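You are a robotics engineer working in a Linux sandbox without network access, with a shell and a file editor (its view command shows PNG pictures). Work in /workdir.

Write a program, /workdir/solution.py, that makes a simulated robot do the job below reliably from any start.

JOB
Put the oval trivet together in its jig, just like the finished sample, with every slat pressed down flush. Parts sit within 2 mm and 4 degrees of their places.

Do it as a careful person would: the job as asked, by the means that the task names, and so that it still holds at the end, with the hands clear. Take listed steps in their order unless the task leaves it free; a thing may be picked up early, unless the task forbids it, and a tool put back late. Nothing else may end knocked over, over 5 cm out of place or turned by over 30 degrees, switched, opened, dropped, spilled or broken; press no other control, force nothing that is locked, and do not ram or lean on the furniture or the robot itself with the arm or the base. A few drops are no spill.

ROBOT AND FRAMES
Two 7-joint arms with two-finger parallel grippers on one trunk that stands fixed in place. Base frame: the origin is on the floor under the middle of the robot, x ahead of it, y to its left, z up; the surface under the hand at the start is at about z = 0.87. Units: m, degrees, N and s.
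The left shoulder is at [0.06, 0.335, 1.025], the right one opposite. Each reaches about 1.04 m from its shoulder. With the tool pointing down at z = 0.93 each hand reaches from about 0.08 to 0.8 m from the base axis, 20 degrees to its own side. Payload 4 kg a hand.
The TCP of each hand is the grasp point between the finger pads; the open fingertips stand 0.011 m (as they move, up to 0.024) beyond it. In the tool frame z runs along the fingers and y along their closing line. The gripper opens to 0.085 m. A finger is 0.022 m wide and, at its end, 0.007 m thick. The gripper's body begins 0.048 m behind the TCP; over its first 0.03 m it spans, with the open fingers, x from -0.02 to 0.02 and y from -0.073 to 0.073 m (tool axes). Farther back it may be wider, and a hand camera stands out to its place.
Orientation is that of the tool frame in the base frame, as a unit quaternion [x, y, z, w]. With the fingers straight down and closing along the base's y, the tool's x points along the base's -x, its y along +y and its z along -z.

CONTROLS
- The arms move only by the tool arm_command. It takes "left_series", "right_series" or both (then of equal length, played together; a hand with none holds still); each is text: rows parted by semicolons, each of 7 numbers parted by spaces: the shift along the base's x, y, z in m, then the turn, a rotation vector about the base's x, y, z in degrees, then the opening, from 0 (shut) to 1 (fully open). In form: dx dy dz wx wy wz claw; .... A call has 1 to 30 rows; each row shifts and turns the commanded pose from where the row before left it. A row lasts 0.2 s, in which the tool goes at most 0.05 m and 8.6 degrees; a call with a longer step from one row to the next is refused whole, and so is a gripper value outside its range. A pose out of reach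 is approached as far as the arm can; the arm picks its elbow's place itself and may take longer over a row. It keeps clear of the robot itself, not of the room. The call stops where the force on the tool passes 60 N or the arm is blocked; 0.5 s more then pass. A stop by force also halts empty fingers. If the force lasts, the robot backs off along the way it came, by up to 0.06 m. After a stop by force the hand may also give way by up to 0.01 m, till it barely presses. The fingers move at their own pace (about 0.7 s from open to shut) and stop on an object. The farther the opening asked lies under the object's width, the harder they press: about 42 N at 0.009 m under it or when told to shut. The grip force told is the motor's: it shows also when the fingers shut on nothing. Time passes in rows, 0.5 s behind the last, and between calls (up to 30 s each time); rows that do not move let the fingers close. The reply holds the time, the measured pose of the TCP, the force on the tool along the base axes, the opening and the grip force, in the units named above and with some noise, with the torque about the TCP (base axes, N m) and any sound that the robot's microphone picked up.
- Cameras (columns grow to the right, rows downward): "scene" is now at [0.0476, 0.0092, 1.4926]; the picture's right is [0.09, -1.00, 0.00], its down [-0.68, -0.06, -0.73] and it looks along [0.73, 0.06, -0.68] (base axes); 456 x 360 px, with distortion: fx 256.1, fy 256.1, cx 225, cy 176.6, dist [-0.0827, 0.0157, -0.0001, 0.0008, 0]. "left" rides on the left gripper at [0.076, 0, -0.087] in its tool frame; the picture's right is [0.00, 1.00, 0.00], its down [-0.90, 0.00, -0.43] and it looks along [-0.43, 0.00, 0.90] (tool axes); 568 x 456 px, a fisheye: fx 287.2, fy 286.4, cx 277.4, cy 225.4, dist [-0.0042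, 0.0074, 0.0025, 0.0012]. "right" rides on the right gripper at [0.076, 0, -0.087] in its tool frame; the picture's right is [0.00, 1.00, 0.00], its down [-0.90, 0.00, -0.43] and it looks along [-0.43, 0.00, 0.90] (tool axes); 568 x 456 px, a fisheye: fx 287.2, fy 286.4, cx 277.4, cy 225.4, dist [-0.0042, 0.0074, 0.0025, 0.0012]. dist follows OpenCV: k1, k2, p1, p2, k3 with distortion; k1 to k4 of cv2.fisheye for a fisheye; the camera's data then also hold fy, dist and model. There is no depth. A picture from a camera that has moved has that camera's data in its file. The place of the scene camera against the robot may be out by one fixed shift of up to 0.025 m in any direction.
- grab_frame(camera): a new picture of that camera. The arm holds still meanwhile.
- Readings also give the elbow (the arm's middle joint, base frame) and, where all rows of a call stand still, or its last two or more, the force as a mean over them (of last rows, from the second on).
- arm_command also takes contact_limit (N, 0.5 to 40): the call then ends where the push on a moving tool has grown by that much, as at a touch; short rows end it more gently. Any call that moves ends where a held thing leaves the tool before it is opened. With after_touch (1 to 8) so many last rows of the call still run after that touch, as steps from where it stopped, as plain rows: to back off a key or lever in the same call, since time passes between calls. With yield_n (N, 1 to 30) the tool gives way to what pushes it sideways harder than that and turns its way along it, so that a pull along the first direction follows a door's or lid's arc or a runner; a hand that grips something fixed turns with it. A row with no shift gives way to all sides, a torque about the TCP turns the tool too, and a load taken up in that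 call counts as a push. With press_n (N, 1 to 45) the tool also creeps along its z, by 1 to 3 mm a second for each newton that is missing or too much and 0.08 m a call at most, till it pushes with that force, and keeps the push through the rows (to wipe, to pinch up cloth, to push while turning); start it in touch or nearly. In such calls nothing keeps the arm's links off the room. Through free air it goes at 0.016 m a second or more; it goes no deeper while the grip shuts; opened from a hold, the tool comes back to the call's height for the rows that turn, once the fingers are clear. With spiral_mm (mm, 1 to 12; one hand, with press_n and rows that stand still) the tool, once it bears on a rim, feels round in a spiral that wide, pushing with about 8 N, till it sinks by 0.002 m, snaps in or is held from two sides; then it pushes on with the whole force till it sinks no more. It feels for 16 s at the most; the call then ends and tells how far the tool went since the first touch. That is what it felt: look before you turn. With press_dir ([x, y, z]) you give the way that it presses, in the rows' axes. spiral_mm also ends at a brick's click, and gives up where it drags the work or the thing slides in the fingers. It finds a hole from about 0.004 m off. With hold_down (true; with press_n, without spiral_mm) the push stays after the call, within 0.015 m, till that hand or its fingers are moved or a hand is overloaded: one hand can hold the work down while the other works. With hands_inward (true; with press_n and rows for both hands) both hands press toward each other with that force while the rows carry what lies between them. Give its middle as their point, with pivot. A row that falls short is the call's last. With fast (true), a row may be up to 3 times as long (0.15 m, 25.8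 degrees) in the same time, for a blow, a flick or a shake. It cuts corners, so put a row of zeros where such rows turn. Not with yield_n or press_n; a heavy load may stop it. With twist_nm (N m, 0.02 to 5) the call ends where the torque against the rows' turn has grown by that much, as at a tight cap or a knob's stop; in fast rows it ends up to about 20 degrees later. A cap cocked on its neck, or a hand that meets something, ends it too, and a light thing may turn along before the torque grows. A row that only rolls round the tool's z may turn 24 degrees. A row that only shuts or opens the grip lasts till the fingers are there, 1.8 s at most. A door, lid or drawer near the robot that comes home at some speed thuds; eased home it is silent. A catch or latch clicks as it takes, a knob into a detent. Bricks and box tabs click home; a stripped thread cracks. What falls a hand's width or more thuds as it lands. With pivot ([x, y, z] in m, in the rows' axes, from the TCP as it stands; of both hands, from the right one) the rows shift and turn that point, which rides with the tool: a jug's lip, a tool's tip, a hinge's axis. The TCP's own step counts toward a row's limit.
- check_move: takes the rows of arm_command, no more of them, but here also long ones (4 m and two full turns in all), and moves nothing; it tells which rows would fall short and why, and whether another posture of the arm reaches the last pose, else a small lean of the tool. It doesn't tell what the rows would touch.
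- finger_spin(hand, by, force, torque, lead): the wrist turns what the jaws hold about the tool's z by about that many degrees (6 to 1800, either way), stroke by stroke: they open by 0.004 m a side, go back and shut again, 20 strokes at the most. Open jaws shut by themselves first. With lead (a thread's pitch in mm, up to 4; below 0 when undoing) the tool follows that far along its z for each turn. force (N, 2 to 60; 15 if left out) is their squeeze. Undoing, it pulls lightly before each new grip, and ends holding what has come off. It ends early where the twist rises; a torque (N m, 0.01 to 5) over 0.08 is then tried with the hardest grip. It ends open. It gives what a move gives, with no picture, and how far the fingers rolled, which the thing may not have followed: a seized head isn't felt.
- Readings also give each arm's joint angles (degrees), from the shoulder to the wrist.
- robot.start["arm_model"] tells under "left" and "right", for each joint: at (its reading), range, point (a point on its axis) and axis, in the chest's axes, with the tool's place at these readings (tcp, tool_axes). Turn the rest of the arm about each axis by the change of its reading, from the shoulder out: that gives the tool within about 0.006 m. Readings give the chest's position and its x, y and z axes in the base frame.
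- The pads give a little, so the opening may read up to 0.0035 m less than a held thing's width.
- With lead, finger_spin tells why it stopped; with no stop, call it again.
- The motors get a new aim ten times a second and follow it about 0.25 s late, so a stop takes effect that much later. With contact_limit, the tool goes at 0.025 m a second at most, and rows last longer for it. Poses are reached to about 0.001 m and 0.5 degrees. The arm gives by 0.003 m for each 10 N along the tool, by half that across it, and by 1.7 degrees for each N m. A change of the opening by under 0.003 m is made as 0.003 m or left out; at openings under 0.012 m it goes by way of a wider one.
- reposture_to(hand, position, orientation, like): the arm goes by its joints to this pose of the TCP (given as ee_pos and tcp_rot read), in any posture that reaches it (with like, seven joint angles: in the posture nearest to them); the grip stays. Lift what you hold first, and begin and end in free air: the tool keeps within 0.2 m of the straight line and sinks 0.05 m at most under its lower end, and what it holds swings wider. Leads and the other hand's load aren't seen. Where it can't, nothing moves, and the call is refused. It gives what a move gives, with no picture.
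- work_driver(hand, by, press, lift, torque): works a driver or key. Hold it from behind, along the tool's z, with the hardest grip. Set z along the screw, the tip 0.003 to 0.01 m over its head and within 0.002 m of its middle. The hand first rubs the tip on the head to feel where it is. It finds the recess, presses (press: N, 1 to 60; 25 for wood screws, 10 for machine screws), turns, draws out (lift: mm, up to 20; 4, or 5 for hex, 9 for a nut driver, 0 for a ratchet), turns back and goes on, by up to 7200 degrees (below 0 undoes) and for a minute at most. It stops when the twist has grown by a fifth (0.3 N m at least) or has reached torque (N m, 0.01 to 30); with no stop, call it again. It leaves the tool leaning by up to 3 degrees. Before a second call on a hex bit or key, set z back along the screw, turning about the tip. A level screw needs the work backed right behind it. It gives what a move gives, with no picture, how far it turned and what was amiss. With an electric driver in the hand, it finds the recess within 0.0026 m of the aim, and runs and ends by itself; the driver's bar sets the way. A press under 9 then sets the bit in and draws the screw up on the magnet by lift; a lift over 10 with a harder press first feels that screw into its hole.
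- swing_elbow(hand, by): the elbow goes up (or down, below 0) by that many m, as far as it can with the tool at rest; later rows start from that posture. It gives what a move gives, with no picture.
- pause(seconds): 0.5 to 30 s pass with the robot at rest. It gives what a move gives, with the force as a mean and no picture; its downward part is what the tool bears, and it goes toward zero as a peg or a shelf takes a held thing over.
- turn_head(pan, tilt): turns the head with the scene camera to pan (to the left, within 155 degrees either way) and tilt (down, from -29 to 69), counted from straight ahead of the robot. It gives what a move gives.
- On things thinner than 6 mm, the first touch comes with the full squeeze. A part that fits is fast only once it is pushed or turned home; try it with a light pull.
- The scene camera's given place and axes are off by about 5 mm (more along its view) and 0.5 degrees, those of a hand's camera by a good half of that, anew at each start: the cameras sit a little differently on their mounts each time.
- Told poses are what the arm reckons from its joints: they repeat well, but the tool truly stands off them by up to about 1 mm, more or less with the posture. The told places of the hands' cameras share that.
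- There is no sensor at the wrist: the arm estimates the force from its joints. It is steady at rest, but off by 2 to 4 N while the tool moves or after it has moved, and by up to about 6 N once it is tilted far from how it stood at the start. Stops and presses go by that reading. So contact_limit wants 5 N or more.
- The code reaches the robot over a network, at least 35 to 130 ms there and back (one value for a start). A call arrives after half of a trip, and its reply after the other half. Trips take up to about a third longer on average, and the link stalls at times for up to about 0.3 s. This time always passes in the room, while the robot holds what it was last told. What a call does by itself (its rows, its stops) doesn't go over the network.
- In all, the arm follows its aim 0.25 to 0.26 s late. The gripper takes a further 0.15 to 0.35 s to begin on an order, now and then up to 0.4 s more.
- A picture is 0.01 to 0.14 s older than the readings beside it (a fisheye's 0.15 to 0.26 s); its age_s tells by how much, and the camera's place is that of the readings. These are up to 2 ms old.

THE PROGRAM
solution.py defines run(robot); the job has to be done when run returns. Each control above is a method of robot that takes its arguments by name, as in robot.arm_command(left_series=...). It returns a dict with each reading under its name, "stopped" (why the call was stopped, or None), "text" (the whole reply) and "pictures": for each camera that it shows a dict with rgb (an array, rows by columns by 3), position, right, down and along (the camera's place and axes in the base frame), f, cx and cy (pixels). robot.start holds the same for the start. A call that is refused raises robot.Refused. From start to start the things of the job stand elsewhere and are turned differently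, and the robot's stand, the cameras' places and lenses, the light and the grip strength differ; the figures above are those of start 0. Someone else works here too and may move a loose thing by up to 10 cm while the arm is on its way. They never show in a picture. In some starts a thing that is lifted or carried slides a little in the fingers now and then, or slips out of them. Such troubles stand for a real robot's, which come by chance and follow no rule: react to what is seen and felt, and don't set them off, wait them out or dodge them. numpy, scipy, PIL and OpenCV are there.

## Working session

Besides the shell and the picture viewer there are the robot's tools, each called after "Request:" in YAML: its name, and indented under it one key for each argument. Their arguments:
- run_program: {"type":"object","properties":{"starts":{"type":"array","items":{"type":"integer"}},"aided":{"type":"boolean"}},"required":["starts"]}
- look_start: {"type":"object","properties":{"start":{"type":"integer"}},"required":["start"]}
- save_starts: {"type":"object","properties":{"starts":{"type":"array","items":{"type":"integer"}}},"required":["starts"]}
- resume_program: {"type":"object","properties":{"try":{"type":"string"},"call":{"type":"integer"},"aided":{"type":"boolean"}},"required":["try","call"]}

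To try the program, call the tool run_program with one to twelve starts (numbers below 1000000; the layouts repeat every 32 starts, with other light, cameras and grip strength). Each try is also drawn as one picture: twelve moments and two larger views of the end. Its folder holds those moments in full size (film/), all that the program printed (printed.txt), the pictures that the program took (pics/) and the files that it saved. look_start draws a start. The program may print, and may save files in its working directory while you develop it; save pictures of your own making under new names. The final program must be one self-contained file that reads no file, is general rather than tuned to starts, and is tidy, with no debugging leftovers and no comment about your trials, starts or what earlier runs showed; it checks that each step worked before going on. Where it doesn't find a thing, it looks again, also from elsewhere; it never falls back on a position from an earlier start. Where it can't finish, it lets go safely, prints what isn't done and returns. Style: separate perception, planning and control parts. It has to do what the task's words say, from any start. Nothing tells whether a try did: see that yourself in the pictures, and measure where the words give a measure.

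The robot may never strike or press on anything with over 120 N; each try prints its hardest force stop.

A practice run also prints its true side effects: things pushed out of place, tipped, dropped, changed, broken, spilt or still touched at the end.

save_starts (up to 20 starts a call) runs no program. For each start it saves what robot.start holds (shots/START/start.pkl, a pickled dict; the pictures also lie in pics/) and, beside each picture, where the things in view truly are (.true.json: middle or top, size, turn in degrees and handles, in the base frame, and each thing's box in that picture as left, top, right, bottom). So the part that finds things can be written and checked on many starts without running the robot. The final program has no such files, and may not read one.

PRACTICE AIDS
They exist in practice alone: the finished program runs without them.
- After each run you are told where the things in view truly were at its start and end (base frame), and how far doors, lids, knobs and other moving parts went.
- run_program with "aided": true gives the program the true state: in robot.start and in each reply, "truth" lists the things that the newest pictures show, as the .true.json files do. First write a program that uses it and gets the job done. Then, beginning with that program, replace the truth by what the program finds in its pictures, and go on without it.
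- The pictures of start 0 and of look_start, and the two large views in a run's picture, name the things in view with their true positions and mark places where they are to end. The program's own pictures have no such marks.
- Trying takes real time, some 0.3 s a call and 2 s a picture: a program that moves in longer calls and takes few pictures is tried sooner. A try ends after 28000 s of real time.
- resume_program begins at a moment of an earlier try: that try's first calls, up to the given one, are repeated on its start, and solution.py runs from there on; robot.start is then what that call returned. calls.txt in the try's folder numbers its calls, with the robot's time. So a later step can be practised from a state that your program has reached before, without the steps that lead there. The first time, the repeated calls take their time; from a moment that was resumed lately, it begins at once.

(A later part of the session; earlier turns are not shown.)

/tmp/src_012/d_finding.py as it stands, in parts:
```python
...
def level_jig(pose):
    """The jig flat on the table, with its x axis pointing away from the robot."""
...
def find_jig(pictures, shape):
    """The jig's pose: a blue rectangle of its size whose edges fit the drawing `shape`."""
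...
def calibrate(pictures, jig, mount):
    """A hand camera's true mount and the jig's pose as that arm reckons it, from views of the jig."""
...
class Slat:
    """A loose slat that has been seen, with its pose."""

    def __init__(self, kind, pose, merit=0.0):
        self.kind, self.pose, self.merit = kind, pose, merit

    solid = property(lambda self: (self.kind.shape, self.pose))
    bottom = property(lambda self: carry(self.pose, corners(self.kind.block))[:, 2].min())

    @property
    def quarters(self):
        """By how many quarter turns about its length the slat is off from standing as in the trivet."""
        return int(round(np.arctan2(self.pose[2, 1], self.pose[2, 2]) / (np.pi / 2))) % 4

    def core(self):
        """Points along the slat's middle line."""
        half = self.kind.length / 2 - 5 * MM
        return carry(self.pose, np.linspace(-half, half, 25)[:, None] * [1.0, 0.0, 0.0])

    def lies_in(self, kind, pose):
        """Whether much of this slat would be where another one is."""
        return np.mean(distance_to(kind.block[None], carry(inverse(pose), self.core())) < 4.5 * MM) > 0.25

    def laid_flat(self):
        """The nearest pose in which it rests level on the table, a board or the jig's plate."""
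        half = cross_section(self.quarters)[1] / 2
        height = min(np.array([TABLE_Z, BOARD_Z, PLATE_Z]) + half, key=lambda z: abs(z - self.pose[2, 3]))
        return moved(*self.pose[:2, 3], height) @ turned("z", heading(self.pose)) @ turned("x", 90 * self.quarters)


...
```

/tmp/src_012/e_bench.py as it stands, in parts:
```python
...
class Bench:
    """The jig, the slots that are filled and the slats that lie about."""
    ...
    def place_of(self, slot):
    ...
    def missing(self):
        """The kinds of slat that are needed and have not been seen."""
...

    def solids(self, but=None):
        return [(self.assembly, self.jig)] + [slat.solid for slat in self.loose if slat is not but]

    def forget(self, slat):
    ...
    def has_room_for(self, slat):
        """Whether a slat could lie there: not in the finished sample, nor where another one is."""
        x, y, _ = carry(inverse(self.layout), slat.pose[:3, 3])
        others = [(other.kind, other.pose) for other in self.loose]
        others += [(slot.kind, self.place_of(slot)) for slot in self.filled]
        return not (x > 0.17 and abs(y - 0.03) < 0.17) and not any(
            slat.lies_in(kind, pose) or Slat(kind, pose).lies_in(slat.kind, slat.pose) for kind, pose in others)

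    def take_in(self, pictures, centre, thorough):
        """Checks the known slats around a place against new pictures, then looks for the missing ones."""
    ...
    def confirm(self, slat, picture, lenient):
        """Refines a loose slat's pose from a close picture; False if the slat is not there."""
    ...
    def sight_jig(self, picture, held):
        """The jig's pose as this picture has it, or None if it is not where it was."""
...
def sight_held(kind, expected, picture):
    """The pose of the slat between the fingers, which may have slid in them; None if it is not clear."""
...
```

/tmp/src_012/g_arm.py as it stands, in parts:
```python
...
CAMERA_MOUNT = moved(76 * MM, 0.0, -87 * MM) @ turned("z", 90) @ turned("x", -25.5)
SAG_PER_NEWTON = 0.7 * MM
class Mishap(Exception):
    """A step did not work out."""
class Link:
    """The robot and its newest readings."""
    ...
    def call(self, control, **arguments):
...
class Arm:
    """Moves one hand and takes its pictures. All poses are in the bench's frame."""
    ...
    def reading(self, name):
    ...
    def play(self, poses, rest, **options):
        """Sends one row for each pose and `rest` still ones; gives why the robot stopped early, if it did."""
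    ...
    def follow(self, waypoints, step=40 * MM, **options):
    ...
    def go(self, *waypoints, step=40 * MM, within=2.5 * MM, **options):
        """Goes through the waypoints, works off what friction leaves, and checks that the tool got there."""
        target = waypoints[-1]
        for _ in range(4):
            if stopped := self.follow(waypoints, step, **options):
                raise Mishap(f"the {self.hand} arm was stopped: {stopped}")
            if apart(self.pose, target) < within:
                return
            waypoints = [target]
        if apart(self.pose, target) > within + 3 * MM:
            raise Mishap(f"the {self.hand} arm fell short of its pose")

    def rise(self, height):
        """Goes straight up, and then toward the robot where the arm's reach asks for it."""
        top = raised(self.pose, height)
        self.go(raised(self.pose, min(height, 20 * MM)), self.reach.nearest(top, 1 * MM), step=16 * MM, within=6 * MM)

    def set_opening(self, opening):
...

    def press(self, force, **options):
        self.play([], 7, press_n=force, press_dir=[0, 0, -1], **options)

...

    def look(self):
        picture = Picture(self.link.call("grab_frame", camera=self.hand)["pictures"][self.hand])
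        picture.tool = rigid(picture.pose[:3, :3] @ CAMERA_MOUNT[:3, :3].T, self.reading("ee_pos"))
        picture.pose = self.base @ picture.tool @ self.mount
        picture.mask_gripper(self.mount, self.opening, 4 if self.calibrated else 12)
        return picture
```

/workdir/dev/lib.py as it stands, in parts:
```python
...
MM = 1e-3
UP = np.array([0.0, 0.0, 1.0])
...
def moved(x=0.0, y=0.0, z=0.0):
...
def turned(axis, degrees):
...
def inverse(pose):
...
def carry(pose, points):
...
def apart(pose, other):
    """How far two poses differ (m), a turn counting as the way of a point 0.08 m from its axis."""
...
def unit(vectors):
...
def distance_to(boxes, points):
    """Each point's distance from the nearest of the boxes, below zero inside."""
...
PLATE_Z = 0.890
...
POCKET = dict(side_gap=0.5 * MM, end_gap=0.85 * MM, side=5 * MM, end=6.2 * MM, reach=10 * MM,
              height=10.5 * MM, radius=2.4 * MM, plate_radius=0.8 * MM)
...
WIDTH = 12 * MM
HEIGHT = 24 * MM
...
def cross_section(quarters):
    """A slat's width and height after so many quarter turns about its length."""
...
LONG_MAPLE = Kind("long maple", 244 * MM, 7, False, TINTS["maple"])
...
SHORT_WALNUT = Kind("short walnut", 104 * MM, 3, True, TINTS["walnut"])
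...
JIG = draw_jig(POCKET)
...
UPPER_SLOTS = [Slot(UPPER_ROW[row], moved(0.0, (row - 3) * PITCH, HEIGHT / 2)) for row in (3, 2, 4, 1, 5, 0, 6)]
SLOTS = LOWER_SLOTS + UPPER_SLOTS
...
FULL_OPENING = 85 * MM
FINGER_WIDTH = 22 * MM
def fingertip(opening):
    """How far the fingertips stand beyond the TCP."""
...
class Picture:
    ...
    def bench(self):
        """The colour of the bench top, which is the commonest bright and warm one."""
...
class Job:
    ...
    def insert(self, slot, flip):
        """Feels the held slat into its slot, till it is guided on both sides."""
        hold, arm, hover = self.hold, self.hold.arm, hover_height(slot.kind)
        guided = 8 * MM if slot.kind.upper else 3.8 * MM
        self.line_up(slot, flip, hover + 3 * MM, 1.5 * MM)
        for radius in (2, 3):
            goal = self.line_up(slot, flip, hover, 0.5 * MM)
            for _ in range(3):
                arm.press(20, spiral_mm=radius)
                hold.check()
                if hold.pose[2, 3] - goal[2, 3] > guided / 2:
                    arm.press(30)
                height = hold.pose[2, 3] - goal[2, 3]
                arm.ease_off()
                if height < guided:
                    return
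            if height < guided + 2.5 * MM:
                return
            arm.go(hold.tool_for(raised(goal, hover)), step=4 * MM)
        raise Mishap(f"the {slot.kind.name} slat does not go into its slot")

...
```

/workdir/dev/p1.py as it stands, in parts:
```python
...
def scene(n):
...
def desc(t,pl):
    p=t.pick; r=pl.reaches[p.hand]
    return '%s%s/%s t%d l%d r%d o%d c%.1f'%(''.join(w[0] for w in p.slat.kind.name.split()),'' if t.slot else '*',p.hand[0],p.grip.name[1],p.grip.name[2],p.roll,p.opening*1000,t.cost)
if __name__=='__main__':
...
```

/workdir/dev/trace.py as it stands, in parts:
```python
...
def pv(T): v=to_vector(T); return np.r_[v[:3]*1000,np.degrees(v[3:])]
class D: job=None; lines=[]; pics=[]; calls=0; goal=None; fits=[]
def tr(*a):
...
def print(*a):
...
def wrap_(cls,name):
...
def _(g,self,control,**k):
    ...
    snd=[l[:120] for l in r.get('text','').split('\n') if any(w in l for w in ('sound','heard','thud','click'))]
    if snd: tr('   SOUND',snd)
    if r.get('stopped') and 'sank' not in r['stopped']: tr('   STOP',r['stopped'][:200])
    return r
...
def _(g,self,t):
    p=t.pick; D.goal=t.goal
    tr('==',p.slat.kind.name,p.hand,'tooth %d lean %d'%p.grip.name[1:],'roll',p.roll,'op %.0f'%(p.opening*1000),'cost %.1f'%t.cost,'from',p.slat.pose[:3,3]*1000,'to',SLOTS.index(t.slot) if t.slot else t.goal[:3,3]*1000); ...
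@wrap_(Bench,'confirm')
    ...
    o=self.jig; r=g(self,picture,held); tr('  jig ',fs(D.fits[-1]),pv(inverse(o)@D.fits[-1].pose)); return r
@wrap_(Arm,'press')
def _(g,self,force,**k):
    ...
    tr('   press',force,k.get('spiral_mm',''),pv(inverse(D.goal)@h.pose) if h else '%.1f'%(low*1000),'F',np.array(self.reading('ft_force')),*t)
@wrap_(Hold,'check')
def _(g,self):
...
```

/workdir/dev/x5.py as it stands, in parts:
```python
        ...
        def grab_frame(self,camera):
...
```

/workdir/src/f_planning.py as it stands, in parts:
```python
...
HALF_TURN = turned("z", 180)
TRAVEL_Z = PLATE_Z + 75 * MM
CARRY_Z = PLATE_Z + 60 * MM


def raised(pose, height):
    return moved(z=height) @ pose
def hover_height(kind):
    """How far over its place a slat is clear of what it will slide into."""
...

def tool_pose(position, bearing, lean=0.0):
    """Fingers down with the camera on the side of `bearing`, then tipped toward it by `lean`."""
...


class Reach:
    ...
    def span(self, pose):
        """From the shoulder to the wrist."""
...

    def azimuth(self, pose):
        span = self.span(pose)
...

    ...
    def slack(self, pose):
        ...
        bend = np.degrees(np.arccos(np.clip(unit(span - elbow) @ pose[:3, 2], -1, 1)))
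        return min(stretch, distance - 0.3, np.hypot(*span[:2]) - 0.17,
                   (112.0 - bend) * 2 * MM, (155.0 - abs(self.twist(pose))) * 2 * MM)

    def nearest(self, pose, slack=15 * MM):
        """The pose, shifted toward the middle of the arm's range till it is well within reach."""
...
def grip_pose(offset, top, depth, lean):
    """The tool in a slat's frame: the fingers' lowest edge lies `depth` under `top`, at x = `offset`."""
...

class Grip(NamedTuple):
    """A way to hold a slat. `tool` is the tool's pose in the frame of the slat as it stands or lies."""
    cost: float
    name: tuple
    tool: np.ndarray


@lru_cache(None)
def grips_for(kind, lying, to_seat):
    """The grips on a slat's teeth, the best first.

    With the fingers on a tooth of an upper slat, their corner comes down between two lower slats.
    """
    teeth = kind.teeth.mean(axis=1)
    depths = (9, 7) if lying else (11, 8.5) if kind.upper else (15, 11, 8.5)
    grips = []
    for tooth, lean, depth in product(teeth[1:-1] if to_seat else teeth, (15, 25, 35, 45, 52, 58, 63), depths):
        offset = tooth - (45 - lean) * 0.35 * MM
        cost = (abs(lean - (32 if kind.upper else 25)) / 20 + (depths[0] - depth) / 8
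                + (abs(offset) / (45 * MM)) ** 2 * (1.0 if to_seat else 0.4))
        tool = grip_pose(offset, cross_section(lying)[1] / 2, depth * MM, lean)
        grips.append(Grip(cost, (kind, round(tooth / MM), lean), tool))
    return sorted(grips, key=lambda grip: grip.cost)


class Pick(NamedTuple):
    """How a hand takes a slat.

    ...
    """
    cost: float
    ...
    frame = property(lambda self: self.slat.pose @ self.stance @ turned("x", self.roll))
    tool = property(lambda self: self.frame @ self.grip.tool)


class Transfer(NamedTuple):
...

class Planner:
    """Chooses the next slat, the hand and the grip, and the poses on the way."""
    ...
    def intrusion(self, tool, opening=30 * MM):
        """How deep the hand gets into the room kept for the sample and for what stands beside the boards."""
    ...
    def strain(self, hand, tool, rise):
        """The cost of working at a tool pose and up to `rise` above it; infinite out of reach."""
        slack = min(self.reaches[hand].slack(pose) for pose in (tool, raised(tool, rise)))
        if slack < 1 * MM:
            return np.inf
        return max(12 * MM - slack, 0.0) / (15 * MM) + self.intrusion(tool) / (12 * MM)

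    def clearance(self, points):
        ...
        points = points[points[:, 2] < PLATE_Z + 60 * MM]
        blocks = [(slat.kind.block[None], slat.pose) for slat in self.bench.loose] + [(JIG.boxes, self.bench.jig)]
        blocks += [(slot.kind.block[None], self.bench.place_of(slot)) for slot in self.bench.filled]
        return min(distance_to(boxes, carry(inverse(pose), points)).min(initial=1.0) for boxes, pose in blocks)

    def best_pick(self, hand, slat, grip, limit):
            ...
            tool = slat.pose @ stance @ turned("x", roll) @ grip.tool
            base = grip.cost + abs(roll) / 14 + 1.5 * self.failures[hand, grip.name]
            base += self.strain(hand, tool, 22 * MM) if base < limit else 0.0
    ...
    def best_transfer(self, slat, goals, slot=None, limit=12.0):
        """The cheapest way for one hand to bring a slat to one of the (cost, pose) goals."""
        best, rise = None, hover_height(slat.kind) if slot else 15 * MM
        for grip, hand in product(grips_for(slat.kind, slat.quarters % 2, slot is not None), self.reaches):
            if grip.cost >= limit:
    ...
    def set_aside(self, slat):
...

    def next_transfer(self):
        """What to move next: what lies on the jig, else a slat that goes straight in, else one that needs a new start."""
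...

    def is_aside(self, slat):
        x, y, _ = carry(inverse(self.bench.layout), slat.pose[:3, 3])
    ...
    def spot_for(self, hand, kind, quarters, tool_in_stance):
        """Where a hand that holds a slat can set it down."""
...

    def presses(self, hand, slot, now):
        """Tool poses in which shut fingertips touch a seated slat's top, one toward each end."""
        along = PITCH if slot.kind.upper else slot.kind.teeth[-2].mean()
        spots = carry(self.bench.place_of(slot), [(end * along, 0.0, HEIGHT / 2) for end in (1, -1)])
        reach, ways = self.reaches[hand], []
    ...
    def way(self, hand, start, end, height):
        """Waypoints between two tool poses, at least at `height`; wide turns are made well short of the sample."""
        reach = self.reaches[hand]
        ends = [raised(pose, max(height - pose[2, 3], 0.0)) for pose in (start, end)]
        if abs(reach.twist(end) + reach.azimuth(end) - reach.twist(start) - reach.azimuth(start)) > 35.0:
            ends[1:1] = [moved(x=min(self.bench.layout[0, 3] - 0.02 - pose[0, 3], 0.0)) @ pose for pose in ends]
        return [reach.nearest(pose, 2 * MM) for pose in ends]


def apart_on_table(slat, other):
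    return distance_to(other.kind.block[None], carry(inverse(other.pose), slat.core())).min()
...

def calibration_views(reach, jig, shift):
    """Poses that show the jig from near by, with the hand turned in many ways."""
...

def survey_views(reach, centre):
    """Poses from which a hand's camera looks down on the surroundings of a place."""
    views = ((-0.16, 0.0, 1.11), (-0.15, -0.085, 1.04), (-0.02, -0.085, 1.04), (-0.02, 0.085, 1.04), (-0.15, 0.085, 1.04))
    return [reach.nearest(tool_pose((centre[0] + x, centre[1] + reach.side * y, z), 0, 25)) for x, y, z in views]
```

```bash
cd /workdir
python3 - <<'E'
p='src/f_planning.py'; s=open(p).read()
s=s.replace('''        return min(stretch, distance - 0.3, np.hypot(*span[:2]) - 0.17,
''','''        return min(stretch, distance - 0.3, np.hypot(*span[:2]) - 0.17, elbow[:2] @ unit(span[:2]) - 0.055,
''')
s=s.replace('''    def azimuth(self, pose):''','''    def outward(self, pose):
        """The level direction from the shoulder to the tool."""
        return unit((pose[:3, 3] - self.shoulder) * [1, 1, 0])

    def azimuth(self, pose):''')
a=s.index('class Grip(NamedTuple)'); b=s.index('class Pick(NamedTuple)')
s=s[:a]+'''class Grip(NamedTuple):
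    """A way to hold a slat. `tool` is the tool's pose in the frame of the slat as it stands or lies."""
    cost: float
    tooth: float
    lean: float
    tool: np.ndarray


@lru_cache(None)
def grips_for(kind, quarters, to_seat):
    """The grips on a slat's teeth, the best first.

    With the fingers on a tooth of an upper slat, their corner comes down between two lower slats.
    A slat that has to be turned over is best held so that the other hand finds room in front.
    """
    teeth = kind.teeth.mean(axis=1)
    depths = (9, 7) if quarters % 2 else (11, 8.5) if kind.upper else (15, 11, 8.5)
    grips = []
    for tooth, lean, depth in product(teeth[1:-1] if to_seat else teeth, (15, 25, 35, 45, 52, 58, 63), depths):
        offset = tooth - (45 - lean) * 0.35 * MM
        cost = (abs(lean - (32 if kind.upper and to_seat else 25)) / 20 + (depths[0] - depth) / 8
                + (abs(offset) / (45 * MM)) ** 2 * (1.0 if to_seat else 0.4) + bool(quarters and tooth > 0.0))
        grips.append(Grip(cost, tooth, lean, grip_pose(offset, cross_section(quarters)[1] / 2, depth * MM, lean)))
    return sorted(grips, key=lambda grip: grip.cost)


'''+s[b:]
s=s.replace('''    tool = property(lambda self: self.frame @ self.grip.tool)
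''','''    tool = property(lambda self: self.frame @ self.grip.tool)
    key = property(lambda self: (self.hand, self.slat.kind, self.grip.tooth, self.grip.lean))
''')
s=s.replace("self.failures[hand, grip.name]","self.failures[hand, slat.kind, grip.tooth, grip.lean]")
s=s.replace("grips_for(slat.kind, slat.quarters % 2, slot is not None)","grips_for(slat.kind, slat.quarters, slot is not None)")
s=s.replace('''class Planner:''','''class Handover(NamedTuple):
    """Where the giving hand brings the frame of its grip, and the `turn` from that frame to the taker's."""
    cost: float
    frame: np.ndarray
    taker: str
    turn: np.ndarray
    grip: Grip


class Planner:''')
s=s.replace('''        slack = min(self.reaches[hand].slack(pose) for pose in (tool, raised(tool, rise)))
        if slack < 1 * MM:
            return np.inf
        return max(12 * MM - slack, 0.0) / (15 * MM) + self.intrusion(tool) / (12 * MM)
''','''        reach = self.reaches[hand]
        slack, across = min(reach.slack(tool), reach.slack(raised(tool, rise))), -reach.side * tool[1, 3]
        if slack < 1 * MM or across > 0.3:
            return np.inf
        return max(12 * MM - slack, 0.0) / (15 * MM) + self.intrusion(tool) / (12 * MM) + max(across - 0.15, 0.0) / 0.2
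''')
a=s.index('    def next_transfer(self):'); b=s.index('    def is_aside(self')
s=s[:a]+'''    def seat(self, slats, slot):
        """The cheapest way to bring one of the slats straight into a slot."""
        return cheapest(self.best_transfer(slat, [(0.0, self.bench.place_of(slot))], slot)
                        for slat in slats if slat.kind is slot.kind and slat.quarters == 0)

    def next_transfer(self):
        """What to move next: what lies on the jig, else a slat that goes straight in, else one by way of the table."""
        loose, open_slots = self.bench.loose, self.bench.open_slots()
        slots = [slot for slot in open_slots if slot.kind.upper == open_slots[0].kind.upper]
        if in_the_way := list(filter(self.lies_on_jig, loose)):
            ways = [self.seat(in_the_way, slot) for slot in slots] if len(in_the_way) == 1 else []
            if way := cheapest(ways + [as_detour(self.set_aside(slat)) for slat in in_the_way]):
                return way
        ways = []
        for slot in slots:
            ways.append(self.seat(loose, slot))
            if ways[-1] and ways[-1].cost < DETOUR:
                return ways[-1]
        wanted = [slat for slat in loose if any(slat.kind is slot.kind for slot in slots)]
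        ways += [as_detour(self.set_aside(slat)) for slat in wanted if slat.quarters or not self.is_aside(slat)]
        return cheapest(ways) or cheapest(self.set_aside(other) for other in loose if other not in wanted
                                          and any(other.gap_to(slat) < 40 * MM for slat in wanted))

'''+s[b:]
a=s.index('    def presses(self'); b=s.index('        spots = carry(self.bench.place_of(slot)')
s=s[:a]+'''    def handover(self, giver, kind, stance, tool):
        """How the other hand takes over a slat a quarter turn nearer to upright; `tool` is the giver's, on the slat."""
        taker, ways = next(hand for hand in self.reaches if hand != giver), []
        for sign in (1, -1):
            turn = turned("x", 90 * sign) @ HALF_TURN
            quarters = Slat(kind, inverse(stance @ turn)).quarters
            grip = next((grip for grip in grips_for(kind, quarters, False)
                         if grip.lean == 25 and -grip.tooth > tool[0, 3] + 60 * MM), None)
            if quarters == 2 or grip is None:
                continue
            for x, y, bearing, roll in product((0.38, 0.43, 0.48, 0.53), (0.0, 0.1, -0.1), (90, 70, 110), (45, 35, 55)):
                frame = moved(x, y, CARRY_Z) @ turned("z", -self.reaches[giver].side * bearing) @ turned("x", -sign * roll)
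                cost = (self.strain(giver, frame @ tool, 20 * MM) + self.strain(taker, frame @ turn @ grip.tool, 0.0)
                        + self.strain(taker, frame @ turn @ STAND_OFF @ grip.tool, 0.0)
                        + abs(roll - 45) / 40 + abs(bearing - 90) / 80 + 2 * abs(y)
                        + max(x + 0.17 - self.bench.jig[0, 3], 0.0) / 0.05)
                ways.append(Handover(cost, frame, taker, turn, grip))
        return cheapest(way for way in ways if np.isfinite(way.cost))

    def presses(self, hand, slot, now):
        """Tool poses in which shut fingertips touch a seated slat's top, one toward each end."""
        along = slot.kind.notches[-1] if slot.kind.upper else slot.kind.teeth[-2].mean()
'''+s[b:]
a=s.index('def apart_on_table'); b=s.index('def calibration_views')
s=s[:a]+'''def cheapest(ways):
    return min(filter(None, ways), key=lambda way: way.cost, default=None)


def as_detour(way):
    return way and way._replace(cost=way.cost + DETOUR)


def parking_pose(reach):
    return tool_pose((0.47, reach.side * 0.5, 1.0), 0, 5)


def overview(reach, attempt):
    """A pose from which a hand's camera sees the middle of the bench."""
    x, y, lean = ((0.56, 0.17, 20), (0.52, 0.13, 5), (0.62, 0.22, 25))[attempt]
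    return reach.nearest(tool_pose((x, reach.side * y, 1.1), 0, lean))


'''+s[b:]
a=s.index('def survey_views')
s=s[:a]+'''def survey_views(reach, centre):
    """Poses from which a hand's camera looks down on the surroundings of a place; near the robot it looks back."""
    poses = []
    for x, y, z in ((-0.12, 0.0, 1.1), (-0.14, -0.085, 1.03), (-0.02, -0.085, 1.03), (-0.02, 0.085, 1.03),
                    (-0.14, 0.085, 1.03)):
        place = np.array([centre[0] + x, np.clip(centre[1] + reach.side * y, -0.58, 0.58), z])
        wishes = [tool_pose(place + [(25 - lean) * 2 * MM, 0.0, 0.0], 0, lean) for lean in (25, 12, 0)]
        ways = [(apart(wish, reach.nearest(wish)) + 0.01 * rank, reach.nearest(wish)) for rank, wish in enumerate(wishes)]
        poses.append(min(ways, key=lambda way: way[0])[1])
    return poses
'''
s=s.replace('''CARRY_Z = PLATE_Z + 60 * MM
''','''CARRY_Z = PLATE_Z + 60 * MM
STAND_OFF = moved(-30 * MM, 0.0, 65 * MM)
DETOUR = 4.0
''')
open(p,'w').write(s)

p='src/d_finding.py'; s=open(p).read()
s=s.replace('''    def lies_in(self, kind, pose):
        """Whether much of this slat would be where another one is."""
        return np.mean(distance_to(kind.block[None], carry(inverse(pose), self.core())) < 4.5 * MM) > 0.25
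''','''    def gaps_to(self, other):
        """How far the points of this slat's middle line are from another slat."""
        return distance_to(other.kind.block[None], carry(inverse(other.pose), self.core()))

    def overlaps(self, other):
        return max(np.mean(gaps < 4.5 * MM) for gaps in (self.gaps_to(other), other.gaps_to(self))) > 0.25
''')
open(p,'w').write(s)
p='src/f_planning.py'; s=open(p).read()
s=s.replace("other.gap_to(slat) < 40 * MM","other.gaps_to(slat).min() < 40 * MM")
s=s.replace('''        blocks = [(slat.kind.block[None], slat.pose) for slat in self.bench.loose] + [(JIG.boxes, self.bench.jig)]
        blocks += [(slot.kind.block[None], self.bench.place_of(slot)) for slot in self.bench.filled]
''','''        blocks = [(slat.kind.block[None], slat.pose) for slat in self.bench.slats()] + [(JIG.boxes, self.bench.jig)]
''')
open(p,'w').write(s)
p='src/e_bench.py'; s=open(p).read()
s=s.replace('''        others = [(other.kind, other.pose) for other in self.loose]
        others += [(slot.kind, self.place_of(slot)) for slot in self.filled]
        return not (x > 0.17 and abs(y - 0.03) < 0.17) and not any(
            slat.lies_in(kind, pose) or Slat(kind, pose).lies_in(slat.kind, slat.pose) for kind, pose in others)
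''','''        return not (x > 0.17 and abs(y - 0.03) < 0.17) and not any(map(slat.overlaps, self.slats()))
''')
s=s.replace('''    def solids(self''','''    def slats(self):
        return self.loose + [Slat(slot.kind, self.place_of(slot)) for slot in self.filled]

    def solids(self''')
open(p,'w').write(s)

p='src/g_arm.py'; s=open(p).read()
s=s.replace('''    @property
    def pose(self):''','''    fingertip_height = property(lambda self: carry(self.pose, [-FINGER_WIDTH / 2, 0.0, fingertip(0.0)])[2])

    @property
    def pose(self):''').replace('''[2]))

    fingertip_height''','''[2]))
    fingertip_height''')
s=s.replace("        for _ in range(4):\n            if stopped","        for _ in range(3):\n            if stopped")
s=s.replace('''    def rise(self, height):''','''    def fly(self, *waypoints, within=2.5 * MM):
        """Goes a longer way through free air, with the elbow kept from sticking out beside the robot."""
        x, y, _ = self.reading("elbow") - self.reach.shoulder
        if self.reach.side * y > 0.09 and x < 0.2:
            self.link.call("swing_elbow", hand=self.hand, by=0.08)
        self.go(*waypoints, within=within)

    def rise(self, height):''')
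a=s.index('    def press(self'); b=s.index('    def look(self')
s=s[:a]+'''    def press(self, force, rows=7):
        """Presses straight down and gives way sideways, since the loaded arm would otherwise push outward."""
        self.play([], rows, press_n=force, press_dir=list(-UP), yield_n=3)

    def feel_around(self, radius):
        """Presses down in a widening spiral till the work sinks."""
        self.play([], 7, press_n=16, press_dir=list(-self.give()), spiral_mm=radius)

    def give(self):
        """The direction in which the arm gives under an upward push."""
        return unit(UP + 0.15 * self.reach.outward(self.pose))

    def ease_off(self):
        """Takes the push off again after a press."""
        if self.load > 4.0:
            self.play([moved(*(self.give() * (self.load - 2.0) * SAG_PER_NEWTON * share)) @ self.pose
                       for share in (0.5, 1.0)], 1)

'''+s[b:]
open(p,'w').write(s)
E
cat > src/h_job.py <<'E'
# ======================================================================
# Control: the job
# ======================================================================

FLUSH = 1.5 * MM
MOST_STEPS = 70


class Hold:
    """A slat in a hand. `pose` is that of the frame `stance`, within the slat's own, to which the grip refers."""

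    def __init__(self, arm, kind, pose, stance):
        self.arm, self.kind, self.stance = arm, kind, stance
        self.quarters = Slat(kind, inverse(stance)).quarters
        self.width = cross_section(self.quarters)[0]
        self.in_hand = inverse(arm.pose) @ pose

    pose = property(lambda self: self.arm.pose @ self.in_hand)
    slat = property(lambda self: Slat(self.kind, self.pose @ inverse(self.stance)))

    def tool_for(self, pose):
        return pose @ inverse(self.in_hand)

    def depth(self):
        """How far the fingers reach down the slat's sides."""
        return HEIGHT / 2 - carry(inverse(self.in_hand), [-FINGER_WIDTH / 2, 0.0, fingertip(WIDTH)])[2]

    def is_firm(self):
        return abs(self.arm.opening + 1 * MM - self.width) < 3.5 * MM

    def check(self):
        if not self.is_firm():
            raise Mishap(f"the {self.kind.name} slat is not between the fingers")


class Job:
    def __init__(self, robot):
        link = Link(robot)
        self.arms = {hand: Arm(link, hand) for hand in ("right", "left")}
        self.bench = self.planner = self.hold = self.trouble_spot = None
        self.doubts, self.searches = Counter(), Counter()
        self.checked = False

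    # ---- Getting about

    def park(self, arm):
        pose = parking_pose(arm.reach)
        if apart(arm.pose, pose) > 20 * MM:
            way = self.planner.way(arm.hand, arm.pose, pose, TRAVEL_Z) if self.planner else []
            arm.fly(*way, pose, within=10 * MM)

    def call_up(self, hand):
        """The arm of that hand, with the other one out of its way."""
        for other in self.arms.values():
            if other.hand != hand:
                self.park(other)
        return self.arms[hand]

    def travel(self, arm, target, opening, height=TRAVEL_Z, within=2.5 * MM):
        arm.wanted_opening = opening
        arm.fly(*self.planner.way(arm.hand, arm.pose, target, height), target, within=within)

    def look_from(self, arm, poses):
        pictures = []
        for pose in poses:
            arm.wanted_opening = FULL_OPENING
            arm.fly(pose, within=30 * MM)
            pictures.append(arm.look())
        return pictures

    # ---- Looking

    def set_up(self):
        """Finds the jig, and measures on it how each hand's camera sits."""
        for attempt in range(3):
            jig = find_jig([self.look_from(arm, [overview(arm.reach, attempt)])[0] for arm in self.arms.values()], JIG)
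            if jig is None:
                continue
            found = {}
            for hand in self.arms:
                arm = self.call_up(hand)
                views = calibration_views(arm.reach, jig, attempt * np.array([-0.015, 0.0, 0.015]))
                found[hand] = calibrate(self.look_from(arm, views), jig, CAMERA_MOUNT)
            if all(found.values()):
                self.bench = Bench(level_jig(found["right"][1]))
                self.planner = Planner(self.bench, {hand: arm.reach for hand, arm in self.arms.items()})
                for hand, (mount, jig) in found.items():
                    arm = self.arms[hand]
                    arm.mount, arm.base, arm.calibrated = mount, self.bench.jig @ inverse(jig), True
                return
            self.park(self.arms["left"])
        raise Mishap("the jig was not found")

    def survey(self, centre, thorough):
        arm = self.call_up("left" if centre[1] > 0.0 else "right")
        views = survey_views(arm.reach, centre)
        self.travel(arm, views[0], arm.wanted_opening, within=30 * MM)
        self.bench.take_in(self.look_from(arm, views), centre, thorough)

    def search(self):
        """Looks for the missing slats: first where the trouble was, then all over the bench."""
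        places = [(0.0, 0.33), (0.0, -0.33), (0.0, 0.0), (-0.2, 0.15), (-0.2, -0.15), (0.08, 0.45), (0.08, -0.45)]
        places = [carry(self.bench.layout, [x, y, 0.0])[:2] for x, y in places]
        if self.trouble_spot is not None:
            places = [self.trouble_spot] + sorted(places, key=lambda place: np.linalg.norm(place - self.trouble_spot))
        for place in places:
            if self.bench.missing():
                self.survey(place, thorough=self.trouble_spot is not None or bool(self.searches))
        self.searches.update(list(self.bench.missing()))

    def find_jig_again(self):
        arm = self.call_up("left" if self.bench.jig[1, 3] > 0.0 else "right")
        views = survey_views(arm.reach, self.bench.jig[:2, 3])
        self.travel(arm, views[0], arm.wanted_opening, within=30 * MM)
        jig = find_jig(self.look_from(arm, views), self.bench.assembly)
        if jig is not None:
            self.bench.jig = jig

    # ---- Handling a slat

    def pick(self, pick):
        arm, slat = self.call_up(pick.hand), pick.slat
        self.trouble_spot = slat.pose[:2, 3]
        self.planner.failures[pick.key] += 1
        self.travel(arm, arm.reach.nearest(raised(pick.tool, 42 * MM), 2 * MM), pick.opening, within=4 * MM)
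        there = self.bench.confirm(slat, arm.look(), lenient=self.doubts[slat.kind] > 0)
        self.doubts[slat.kind] = 0 if there else 1
        self.bench.forget(slat)
        if not there:
            raise Mishap(f"the {slat.kind.name} slat is not where it was")
        arm.go(pick.frame @ moved(z=22 * MM) @ pick.grip.tool, step=16 * MM, within=1.5 * MM)
        arm.go(pick.tool, step=5 * MM, within=1.2 * MM, contact_limit=12)
        self.hold = Hold(arm, slat.kind, pick.frame, pick.stance)
        arm.set_opening(0.0)
        self.hold.check()
        self.planner.failures[pick.key] -= 1
        arm.rise(max(CARRY_Z - slat.pose[2, 3], 30 * MM))
        self.hold.check()

    def carry_to(self, frame):
        hold = self.hold
        target = hold.arm.reach.nearest(hold.tool_for(frame), 2 * MM)
        self.travel(hold.arm, target, 0.0, target[2, 3])
        hold.check()

    def turn_over(self):
        """Hands a slat that is not upright to the other hand, which grips it a quarter turn further round."""
        hold, giver = self.hold, self.hold.arm
        plan = self.planner.handover(giver.hand, hold.kind, hold.stance, inverse(hold.in_hand))
        if plan is None:
            return
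        self.carry_to(plan.frame)
        taker, frames = self.arms[plan.taker], {giver: hold.pose, self.arms[plan.taker]: hold.pose @ plan.turn}
        tool, idle = frames[taker] @ plan.grip.tool, taker
        try:
            self.travel(taker, frames[taker] @ STAND_OFF @ plan.grip.tool, HEIGHT + 18 * MM)
            taker.go(frames[taker] @ moved(z=25 * MM) @ plan.grip.tool, step=16 * MM)
            hold.check()
            taker.go(tool, step=5 * MM, within=1.2 * MM, contact_limit=10)
            taken = Hold(taker, hold.kind, frames[taker], hold.stance @ plan.turn)
            taker.set_opening(0.0)
            taken.check()
            self.hold, idle = taken, giver
        finally:
            idle.set_opening(HEIGHT + 18 * MM)
            frame, pose = frames[idle], inverse(frames[idle]) @ idle.pose
            idle.go(frame @ moved(z=25 * MM) @ pose, frame @ STAND_OFF @ pose, step=16 * MM, within=20 * MM)
            self.park(idle)
        self.hold.check()

    def line_up(self, slot, flip, height, within):
        """Sights the held slat and the jig in one picture, and brings the slat over its slot."""
        hold, picture = self.hold, self.hold.arm.look()
        seen = sight_held(hold.kind, hold.pose, picture)
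        if seen is not None:
            hold.in_hand = inverse(hold.arm.pose) @ seen
        if seen is None or hold.depth() < 6 * MM:
            raise Mishap(f"the {hold.kind.name} slat has slid in the fingers")
        jig = self.bench.sight_jig(picture, [(hold.kind.shape, seen)])
        if jig is None:
            self.doubts["jig"] += 1
            raise Mishap("the jig is not where it was")
        goal = jig @ slot.pose @ flip
        hold.arm.go(hold.tool_for(raised(goal, height)), step=5 * MM, within=within, contact_limit=12)
        hold.check()
        return goal

    def insert(self, slot, flip):
        """Feels the held slat into its slot, till it is guided at both ends."""
        hold, arm, hover = self.hold, self.hold.arm, hover_height(slot.kind)
        rim = HEIGHT / 2 if slot.kind.upper else POCKET["height"]
        self.line_up(slot, flip, hover + 3 * MM, 1.5 * MM)
        for radius in (2, 3):
            goal = self.line_up(slot, flip, hover, 0.8 * MM)
            arm.follow([hold.tool_for(raised(goal, rim + 1 * MM))], 4 * MM, contact_limit=6)
            for attempt in range(4):
                if attempt:
                    arm.feel_around(radius)
                for force in (12, 24):
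                    arm.press(force)
                height = hold.pose[2, 3] - goal[2, 3]
                arm.ease_off()
                hold.check()
                if height < (0.36 if attempt < 2 else 0.6) * rim:
                    return
            arm.go(hold.tool_for(raised(goal, hover)), step=4 * MM)
        raise Mishap(f"the {slot.kind.name} slat does not go into its slot")

    def let_go(self):
        arm, slat = self.hold.arm, self.hold.slat
        arm.set_opening(self.hold.width + 9 * MM)
        self.hold, self.trouble_spot = None, slat.pose[:2, 3]
        arm.rise(32 * MM)
        return slat

    def set_down(self):
        """Puts the held slat on a free spot of the table."""
        hold = self.hold
        spot = self.planner.spot_for(hold.arm.hand, hold.kind, hold.quarters, inverse(hold.in_hand))
        if spot is None:
            spot = Slat(hold.kind, hold.pose).laid_flat()
        self.carry_to(raised(spot, CARRY_Z - spot[2, 3]))
        if not hold.arm.follow([hold.tool_for(raised(spot, 18 * MM))], 5 * MM, contact_limit=8):
            hold.arm.follow([hold.tool_for(raised(spot, -12 * MM))], 3 * MM, contact_limit=6)
        hold.check()
        hold.arm.ease_off()
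        slat = self.let_go()
        self.bench.loose.append(Slat(slat.kind, Slat(slat.kind, raised(slat.pose, spot[2, 3] - slat.pose[2, 3])).laid_flat()))

    def press_spot(self, arm, pose, hover, most):
        """Presses on a slat's top, harder step by step; gives its height over flush at first and at last.

        While the slat stands well proud the force stays under `most`, because it may give way all at once.
        """
        top = PLATE_Z + HEIGHT
        self.travel(arm, raised(pose, hover), 0.0, pose[2, 3] + hover + 10 * MM)
        arm.press(9, rows=10)
        first = height = arm.fingertip_height - top
        for force in (18, 26, 34, 42):
            if (height < FLUSH and force != 26) or (height > 3.5 * MM and force > most):
                continue
            arm.press(force)
            height = arm.fingertip_height - top
        arm.ease_off()
        return first, height

    def press_home(self, arm, slot):
        """Presses a slat down with shut fingertips at both ends; gives the heights at which they stay."""
        poses = self.planner.presses(arm.hand, slot, arm.pose)
        heights = [np.inf, np.inf]
        for most in (18, 34, 34):
            for end in sorted((0, 1), key=lambda end: -heights[end]):
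                if heights[end] > FLUSH:
                    heights[end] = self.press_spot(arm, poses[end], 14 * MM, most)[1]
        arm.rise(22 * MM)
        return heights

    def carry_out(self, transfer):
        self.pick(transfer.pick)
        slot = transfer.slot
        if slot is None:
            if self.hold.quarters:
                self.turn_over()
            return self.set_down()
        arm, place = self.hold.arm, self.bench.place_of(slot)
        self.carry_to(raised(transfer.goal, CARRY_Z - place[2, 3]))
        self.insert(slot, inverse(place) @ transfer.goal)
        self.let_go()
        front, rear = self.press_home(arm, slot)
        if max(front, rear) > FLUSH + 1 * MM:
            pitch = np.degrees((rear - front) / (2 * press_distance(slot.kind)))
            pose = raised(self.bench.place_of(slot), (front + rear) / 2) @ turned("y", pitch)
            self.bench.loose.append(Slat(slot.kind, pose))
            raise Mishap(f"the {slot.kind.name} slat does not go down flush")
        self.bench.filled.append(slot)
        print(f"The {slot.kind.name} slat is in ({len(self.bench.filled)} of {len(SLOTS)}).")

    def check_trivet(self):
        """Presses every upper slat once more, since one may rise as the next goes in; True if none gave way."""
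        arm, settled = self.call_up("right"), True
        for count, slot in enumerate(sorted(UPPER_SLOTS, key=lambda slot: slot.pose[1, 3])):
            for pose in self.planner.presses(arm.hand, slot, arm.pose)[::(-1) ** count]:
                first, last = self.press_spot(arm, pose, 8 * MM, 34)
                settled &= first - last < 0.9 * MM and last < FLUSH + 0.5 * MM
        arm.rise(22 * MM)
        return settled

    def recover(self):
        """Gets the hands empty and clear after a mishap."""
        hold = self.hold
        for arm in self.arms.values():
            arm.ease_off()
        if hold and hold.is_firm():
            hold.arm.rise(max(CARRY_Z - hold.pose[2, 3], 0.0))
            self.set_down()
        elif hold:
            self.let_go()
        if self.doubts.pop("jig", 0):
            self.find_jig_again()

    # ---- The whole job

    def step(self):
        """Does the next thing; False when nothing is left that can be done."""
        if not self.bench.open_slots():
            self.checked = any(self.check_trivet() for _ in range(4))
            return False
        if any(self.searches[kind] < 1 for kind in self.bench.missing()):
            self.search()
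        if transfer := self.planner.next_transfer():
            self.carry_out(transfer)
            return True
        self.doubts["stuck"] += 1
        if self.doubts["stuck"] > 2:
            return False
        self.bench.loose, self.planner.failures = [], Counter()
        self.searches = Counter(again=1)
        return True

    def work(self):
        self.set_up()
        upset = False
        for _ in range(MOST_STEPS):
            try:
                if upset:
                    self.recover()
                upset = False
                if not self.step():
                    return
            except Mishap as mishap:
                print(f"Trouble: {mishap}.")
                upset = True

    def stand_clear(self):
        if self.hold:
            self.recover()
        for arm in self.arms.values():
            self.park(arm)


def run(robot):
    job = Job(robot)
    for stage in (job.work, job.stand_clear):
        try:
            stage()
        except Mishap as mishap:
            print(f"Stopped: {mishap}.")
    left = job.bench.open_slots() if job.bench else SLOTS
    if left:
        print("Not done. These slats are not in the jig: " + ", ".join(slot.kind.name for slot in left) + ".")
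    else:
        print("The trivet is together." if job.checked else "All slats are in the jig, but not all of them feel flush.")
E
python3 - <<'E'
p='/workdir/src/f_planning.py'; s=open(p).read()
s=s.replace('''        along = slot.kind.notches[-1] if slot.kind.upper else slot.kind.teeth[-2].mean()
''','''        along = press_distance(slot.kind)
''')
s=s.replace('''def tool_pose(position''','''def press_distance(kind):
    """How far from its middle a slat is pressed down: near its ends, but not beyond what it rests on."""
    return kind.notches[-1] if kind.upper else kind.teeth[-2].mean()


def tool_pose(position''')
open(p,'w').write(s)
p='/workdir/dev/trace.py'; s=open(p).read()
s=s.replace("'tooth %d lean %d'%p.grip.name[1:]","'tooth %.0f lean %d'%(p.grip.tooth*1000,p.grip.lean)")
a=s.index("@wrap_(Arm,'press')"); b=s.index("@wrap_(Hold,'check')")
s=s[:a]+'''def after_press(self,tag):
    h=D.job.hold; t=[l.split(':')[-1] for l in self.link.state['text'].split('\\n') if 'since the first' in l]
    tr('   press',tag,pv(inverse(D.goal)@h.pose)[[0,1,2,4,5]] if h else '%.1f'%((self.fingertip_height-PLATE_Z-HEIGHT)*1000),'F',np.array(self.reading('ft_force')))
@wrap_(Arm,'press')
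def _(g,self,force,**k): g(self,force,**k); after_press(self,'%d:'%force)
@wrap_(Arm,'feel_around')
def _(g,self,r): g(self,r); after_press(self,'S%d:'%r)
@wrap_(Job,'line_up')
def _(g,self,slot,flip,height,within):
    D.goal=g(self,slot,flip,height,within); tr('  lined',pv(inverse(raised(D.goal,height))@self.hold.pose)); return D.goal
@wrap_(Job,'check_trivet')
def _(g,self): tr('== check'); r=g(self); tr('  checked',r); return r
@wrap_(Planner,'handover')
def _(g,self,*a):
    r=g(self,*a); tr('  handover',r and ('%.1f'%r.cost,pv(r.frame),r.taker,'%.0f'%(r.grip.tooth*1000))); return r
@wrap_(Arm,'go')
def _(g,self,*w,**k):
    try: g(self,*w,**k)
    except Mishap as e:
        if 'short' in str(e): tr('  SHORT',pv(w[-1])[:3],pv(inverse(w[-1])@self.pose),'slack %.0f'%(self.reach.slack(w[-1])*1000),self.reading('joint angles'))
        raise
    e=np.array(self.reading('elbow'))
    if self.reach.side*e[1]>0.45 and e[0]<0.26: tr('  ELBOW',self.hand,e*1000)
'''+s[b:]
s=s.replace("    if snd: tr(","    if control=='swing_elbow': tr('  swing',k['hand'],np.array(r[k['hand']+'_elbow'])*1000)\n    if snd: tr(")
s+='''_run=run
def run(robot):
    _run(robot); T={}
    for c in ('scene','left','right'):
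        for t in robot.grab_frame(camera=c).get('truth') or []:
            if 'slat' in t['name']: T[tuple(t['centre'])]=t
    if T and D.job.bench: builtins.print('tops',sorted(round(t['foot_top_z'][1]*1000-914) for t in T.values()))
'''
open(p,'w').write(s)
p='/workdir/dev/p1.py'; s=open(p).read()
s=s.replace("p.grip.name[1],p.grip.name[2]","p.grip.tooth*1000,p.grip.lean")
open(p,'w').write(s)
E
./build.sh dev/trace.py; python3 -c "import solution"; cd dev; python3 p1.py $(seq 0 15); cat > p2.py <<'E'
from p1 import *
for n in (3,0,12):
    b,pl=scene(n)
    for h,r in pl.reaches.items():
        print(n,h,'park %.0f'%(r.slack(parking_pose(r))*1000),'over',pv(overview(r,0))[:3],[tuple(np.r_[v[:2,3]*1000,np.degrees(np.arccos(-v[2,2]))].round().astype(int).tolist()) for v in survey_views(r,b.jig[:2,3]+[0,r.side*0.33])])
    for k,q in product((SHORT_WALNUT,LONG_MAPLE),(1,2,3)):
        out=[]
        for h,flip in product(pl.reaches,(np.eye(4),HALF_TURN)):
            H=pl.handover(h,k,turned('x',-90*q)@flip,grips_for(k,q,False)[0].tool); out.append(H and '%.1f(%.2f,%.1f,t%.0f)'%(H.cost,*H.frame[:2,3],H.grip.tooth*1000))
        if q!=3: print('  ',k.name,q,out)
E
python3 p2.py
```

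```text
0 [0.66 0.05] 12 0.4s 
1 [0.61 0.05] 12 0.4s 
2 [0.66 0.1 ] 12 0.5s c/r t17 l35 r-6 o26 c1.4
3 [ 0.56 -0.1 ] 12 0.4s 
4 [ 0.66 -0.05] 12 2.1s lm/l t-17 l25 r6 o26 c1.5 | sm/l t-17 l25 r12 o26 c2.9
5 [ 0.61 -0.05] 12 0.4s 
6 [0.61 0.1 ] 12 0.4s 
7 [ 0.61 -0.05] 12 0.7s 
8 [0.56 0.  ] 12 0.4s 
9 [0.66 0.  ] 12 0.5s sw/r t17 l35 r18 o26 c1.8
10 [0.66 0.05] 12 0.8s lm/l t17 l15 r-12 o26 c2.1
11 [ 0.61 -0.05] 12 0.5s 
12 [ 0.71 -0.05] 12 2.2s lm/l t-17 l45 r0 o26 c1.3 | lm/l t17 l25 r12 o26 c1.5 | sm*/l t17 l25 r0 o26 c4.3 | sm/l t-51 l63 r0 o26 c3.4
13 [0.61 0.  ] 12 0.4s 
14 [0.66 0.05] 12 0.5s 
15 [0.66 0.  ] 12 0.7s lm/l t17 l25 r12 o26 c1.5
3 right park 70 over [ 560. -170. 1100.] [(490, -430, 0), (470, -345, 0), (566, -345, 12), (540, -515, 25), (446, -515, 12)]
3 left park 70 over [ 560.  170. 1100.] [(490, 230, 0), (446, 145, 12), (540, 145, 25), (548, 317, 25), (470, 315, 0)]
   short walnut 1 ['0.7(0.38,0.1,t-46)', '0.7(0.38,-0.1,t-46)', '0.7(0.38,0.1,t-46)', '0.7(0.38,-0.1,t-46)']
   short walnut 2 ['0.7(0.38,0.1,t-46)', '0.7(0.38,0.1,t-46)', '0.7(0.38,-0.1,t-46)', '0.7(0.38,-0.1,t-46)']
   long maple 1 ['0.7(0.38,0.1,t-51)', '0.7(0.38,-0.1,t-51)', '0.7(0.38,0.1,t-51)', '0.7(0.38,-0.1,t-51)']
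   long maple 2 ['0.7(0.38,0.1,t-51)', '0.7(0.38,0.1,t-51)', '0.7(0.38,-0.1,t-51)', '0.7(0.38,-0.1,t-51)']
0 right park 68 over [ 560. -170. 1100.] [(566, -280, 12), (525, -201, 25), (640, -195, 25), (640, -365, 25), (546, -365, 12)]
0 left park 70 over [ 560.  170. 1100.] [(566, 380, 12), (546, 295, 12), (640, 295, 25), (640, 465, 25), (546, 465, 12)]
   short walnut 1 ['0.2(0.48,0.0,t-46)', '0.5(0.48,-0.1,t-46)', '0.6(0.48,0.1,t-46)', '0.2(0.48,0.0,t-46)']
   short walnut 2 ['0.2(0.48,0.0,t-46)', '0.2(0.48,0.0,t-46)', '0.2(0.48,0.0,t-46)', '0.2(0.48,0.0,t-46)']
   long maple 1 ['0.2(0.48,0.0,t-51)', '0.5(0.48,-0.1,t-51)', '0.5(0.48,0.1,t-51)', '0.2(0.48,0.0,t-51)']
   long maple 2 ['0.2(0.48,0.0,t-51)', '0.2(0.48,0.0,t-51)', '0.2(0.48,0.0,t-51)', '0.2(0.48,0.0,t-51)']
12 right park 74 over [ 560. -170. 1100.] [(590, -380, 25), (570, -295, 25), (690, -295, 25), (690, -465, 25), (570, -465, 25)]
12 left park 69 over [ 560.  170. 1100.] [(590, 280, 25), (570, 195, 25), (690, 195, 25), (690, 365, 25), (570, 365, 25)]
   short walnut 1 ['0.2(0.48,0.0,t-46)', '0.2(0.53,0.0,t-46)', '0.2(0.53,0.0,t-46)', '0.2(0.48,0.0,t-46)']
   short walnut 2 ['0.2(0.48,0.0,t-46)', '0.2(0.48,0.0,t-46)', '0.2(0.53,0.0,t-46)', '0.2(0.53,0.0,t-46)']
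   long maple 1 ['0.2(0.48,0.0,t-51)', '0.2(0.53,0.0,t-51)', '0.2(0.53,0.0,t-51)', '0.2(0.48,0.0,t-51)']
   long maple 2 ['0.2(0.48,0.0,t-51)', '0.2(0.48,0.0,t-51)', '0.2(0.53,0.0,t-51)', '0.2(0.53,0.0,t-51)']
```

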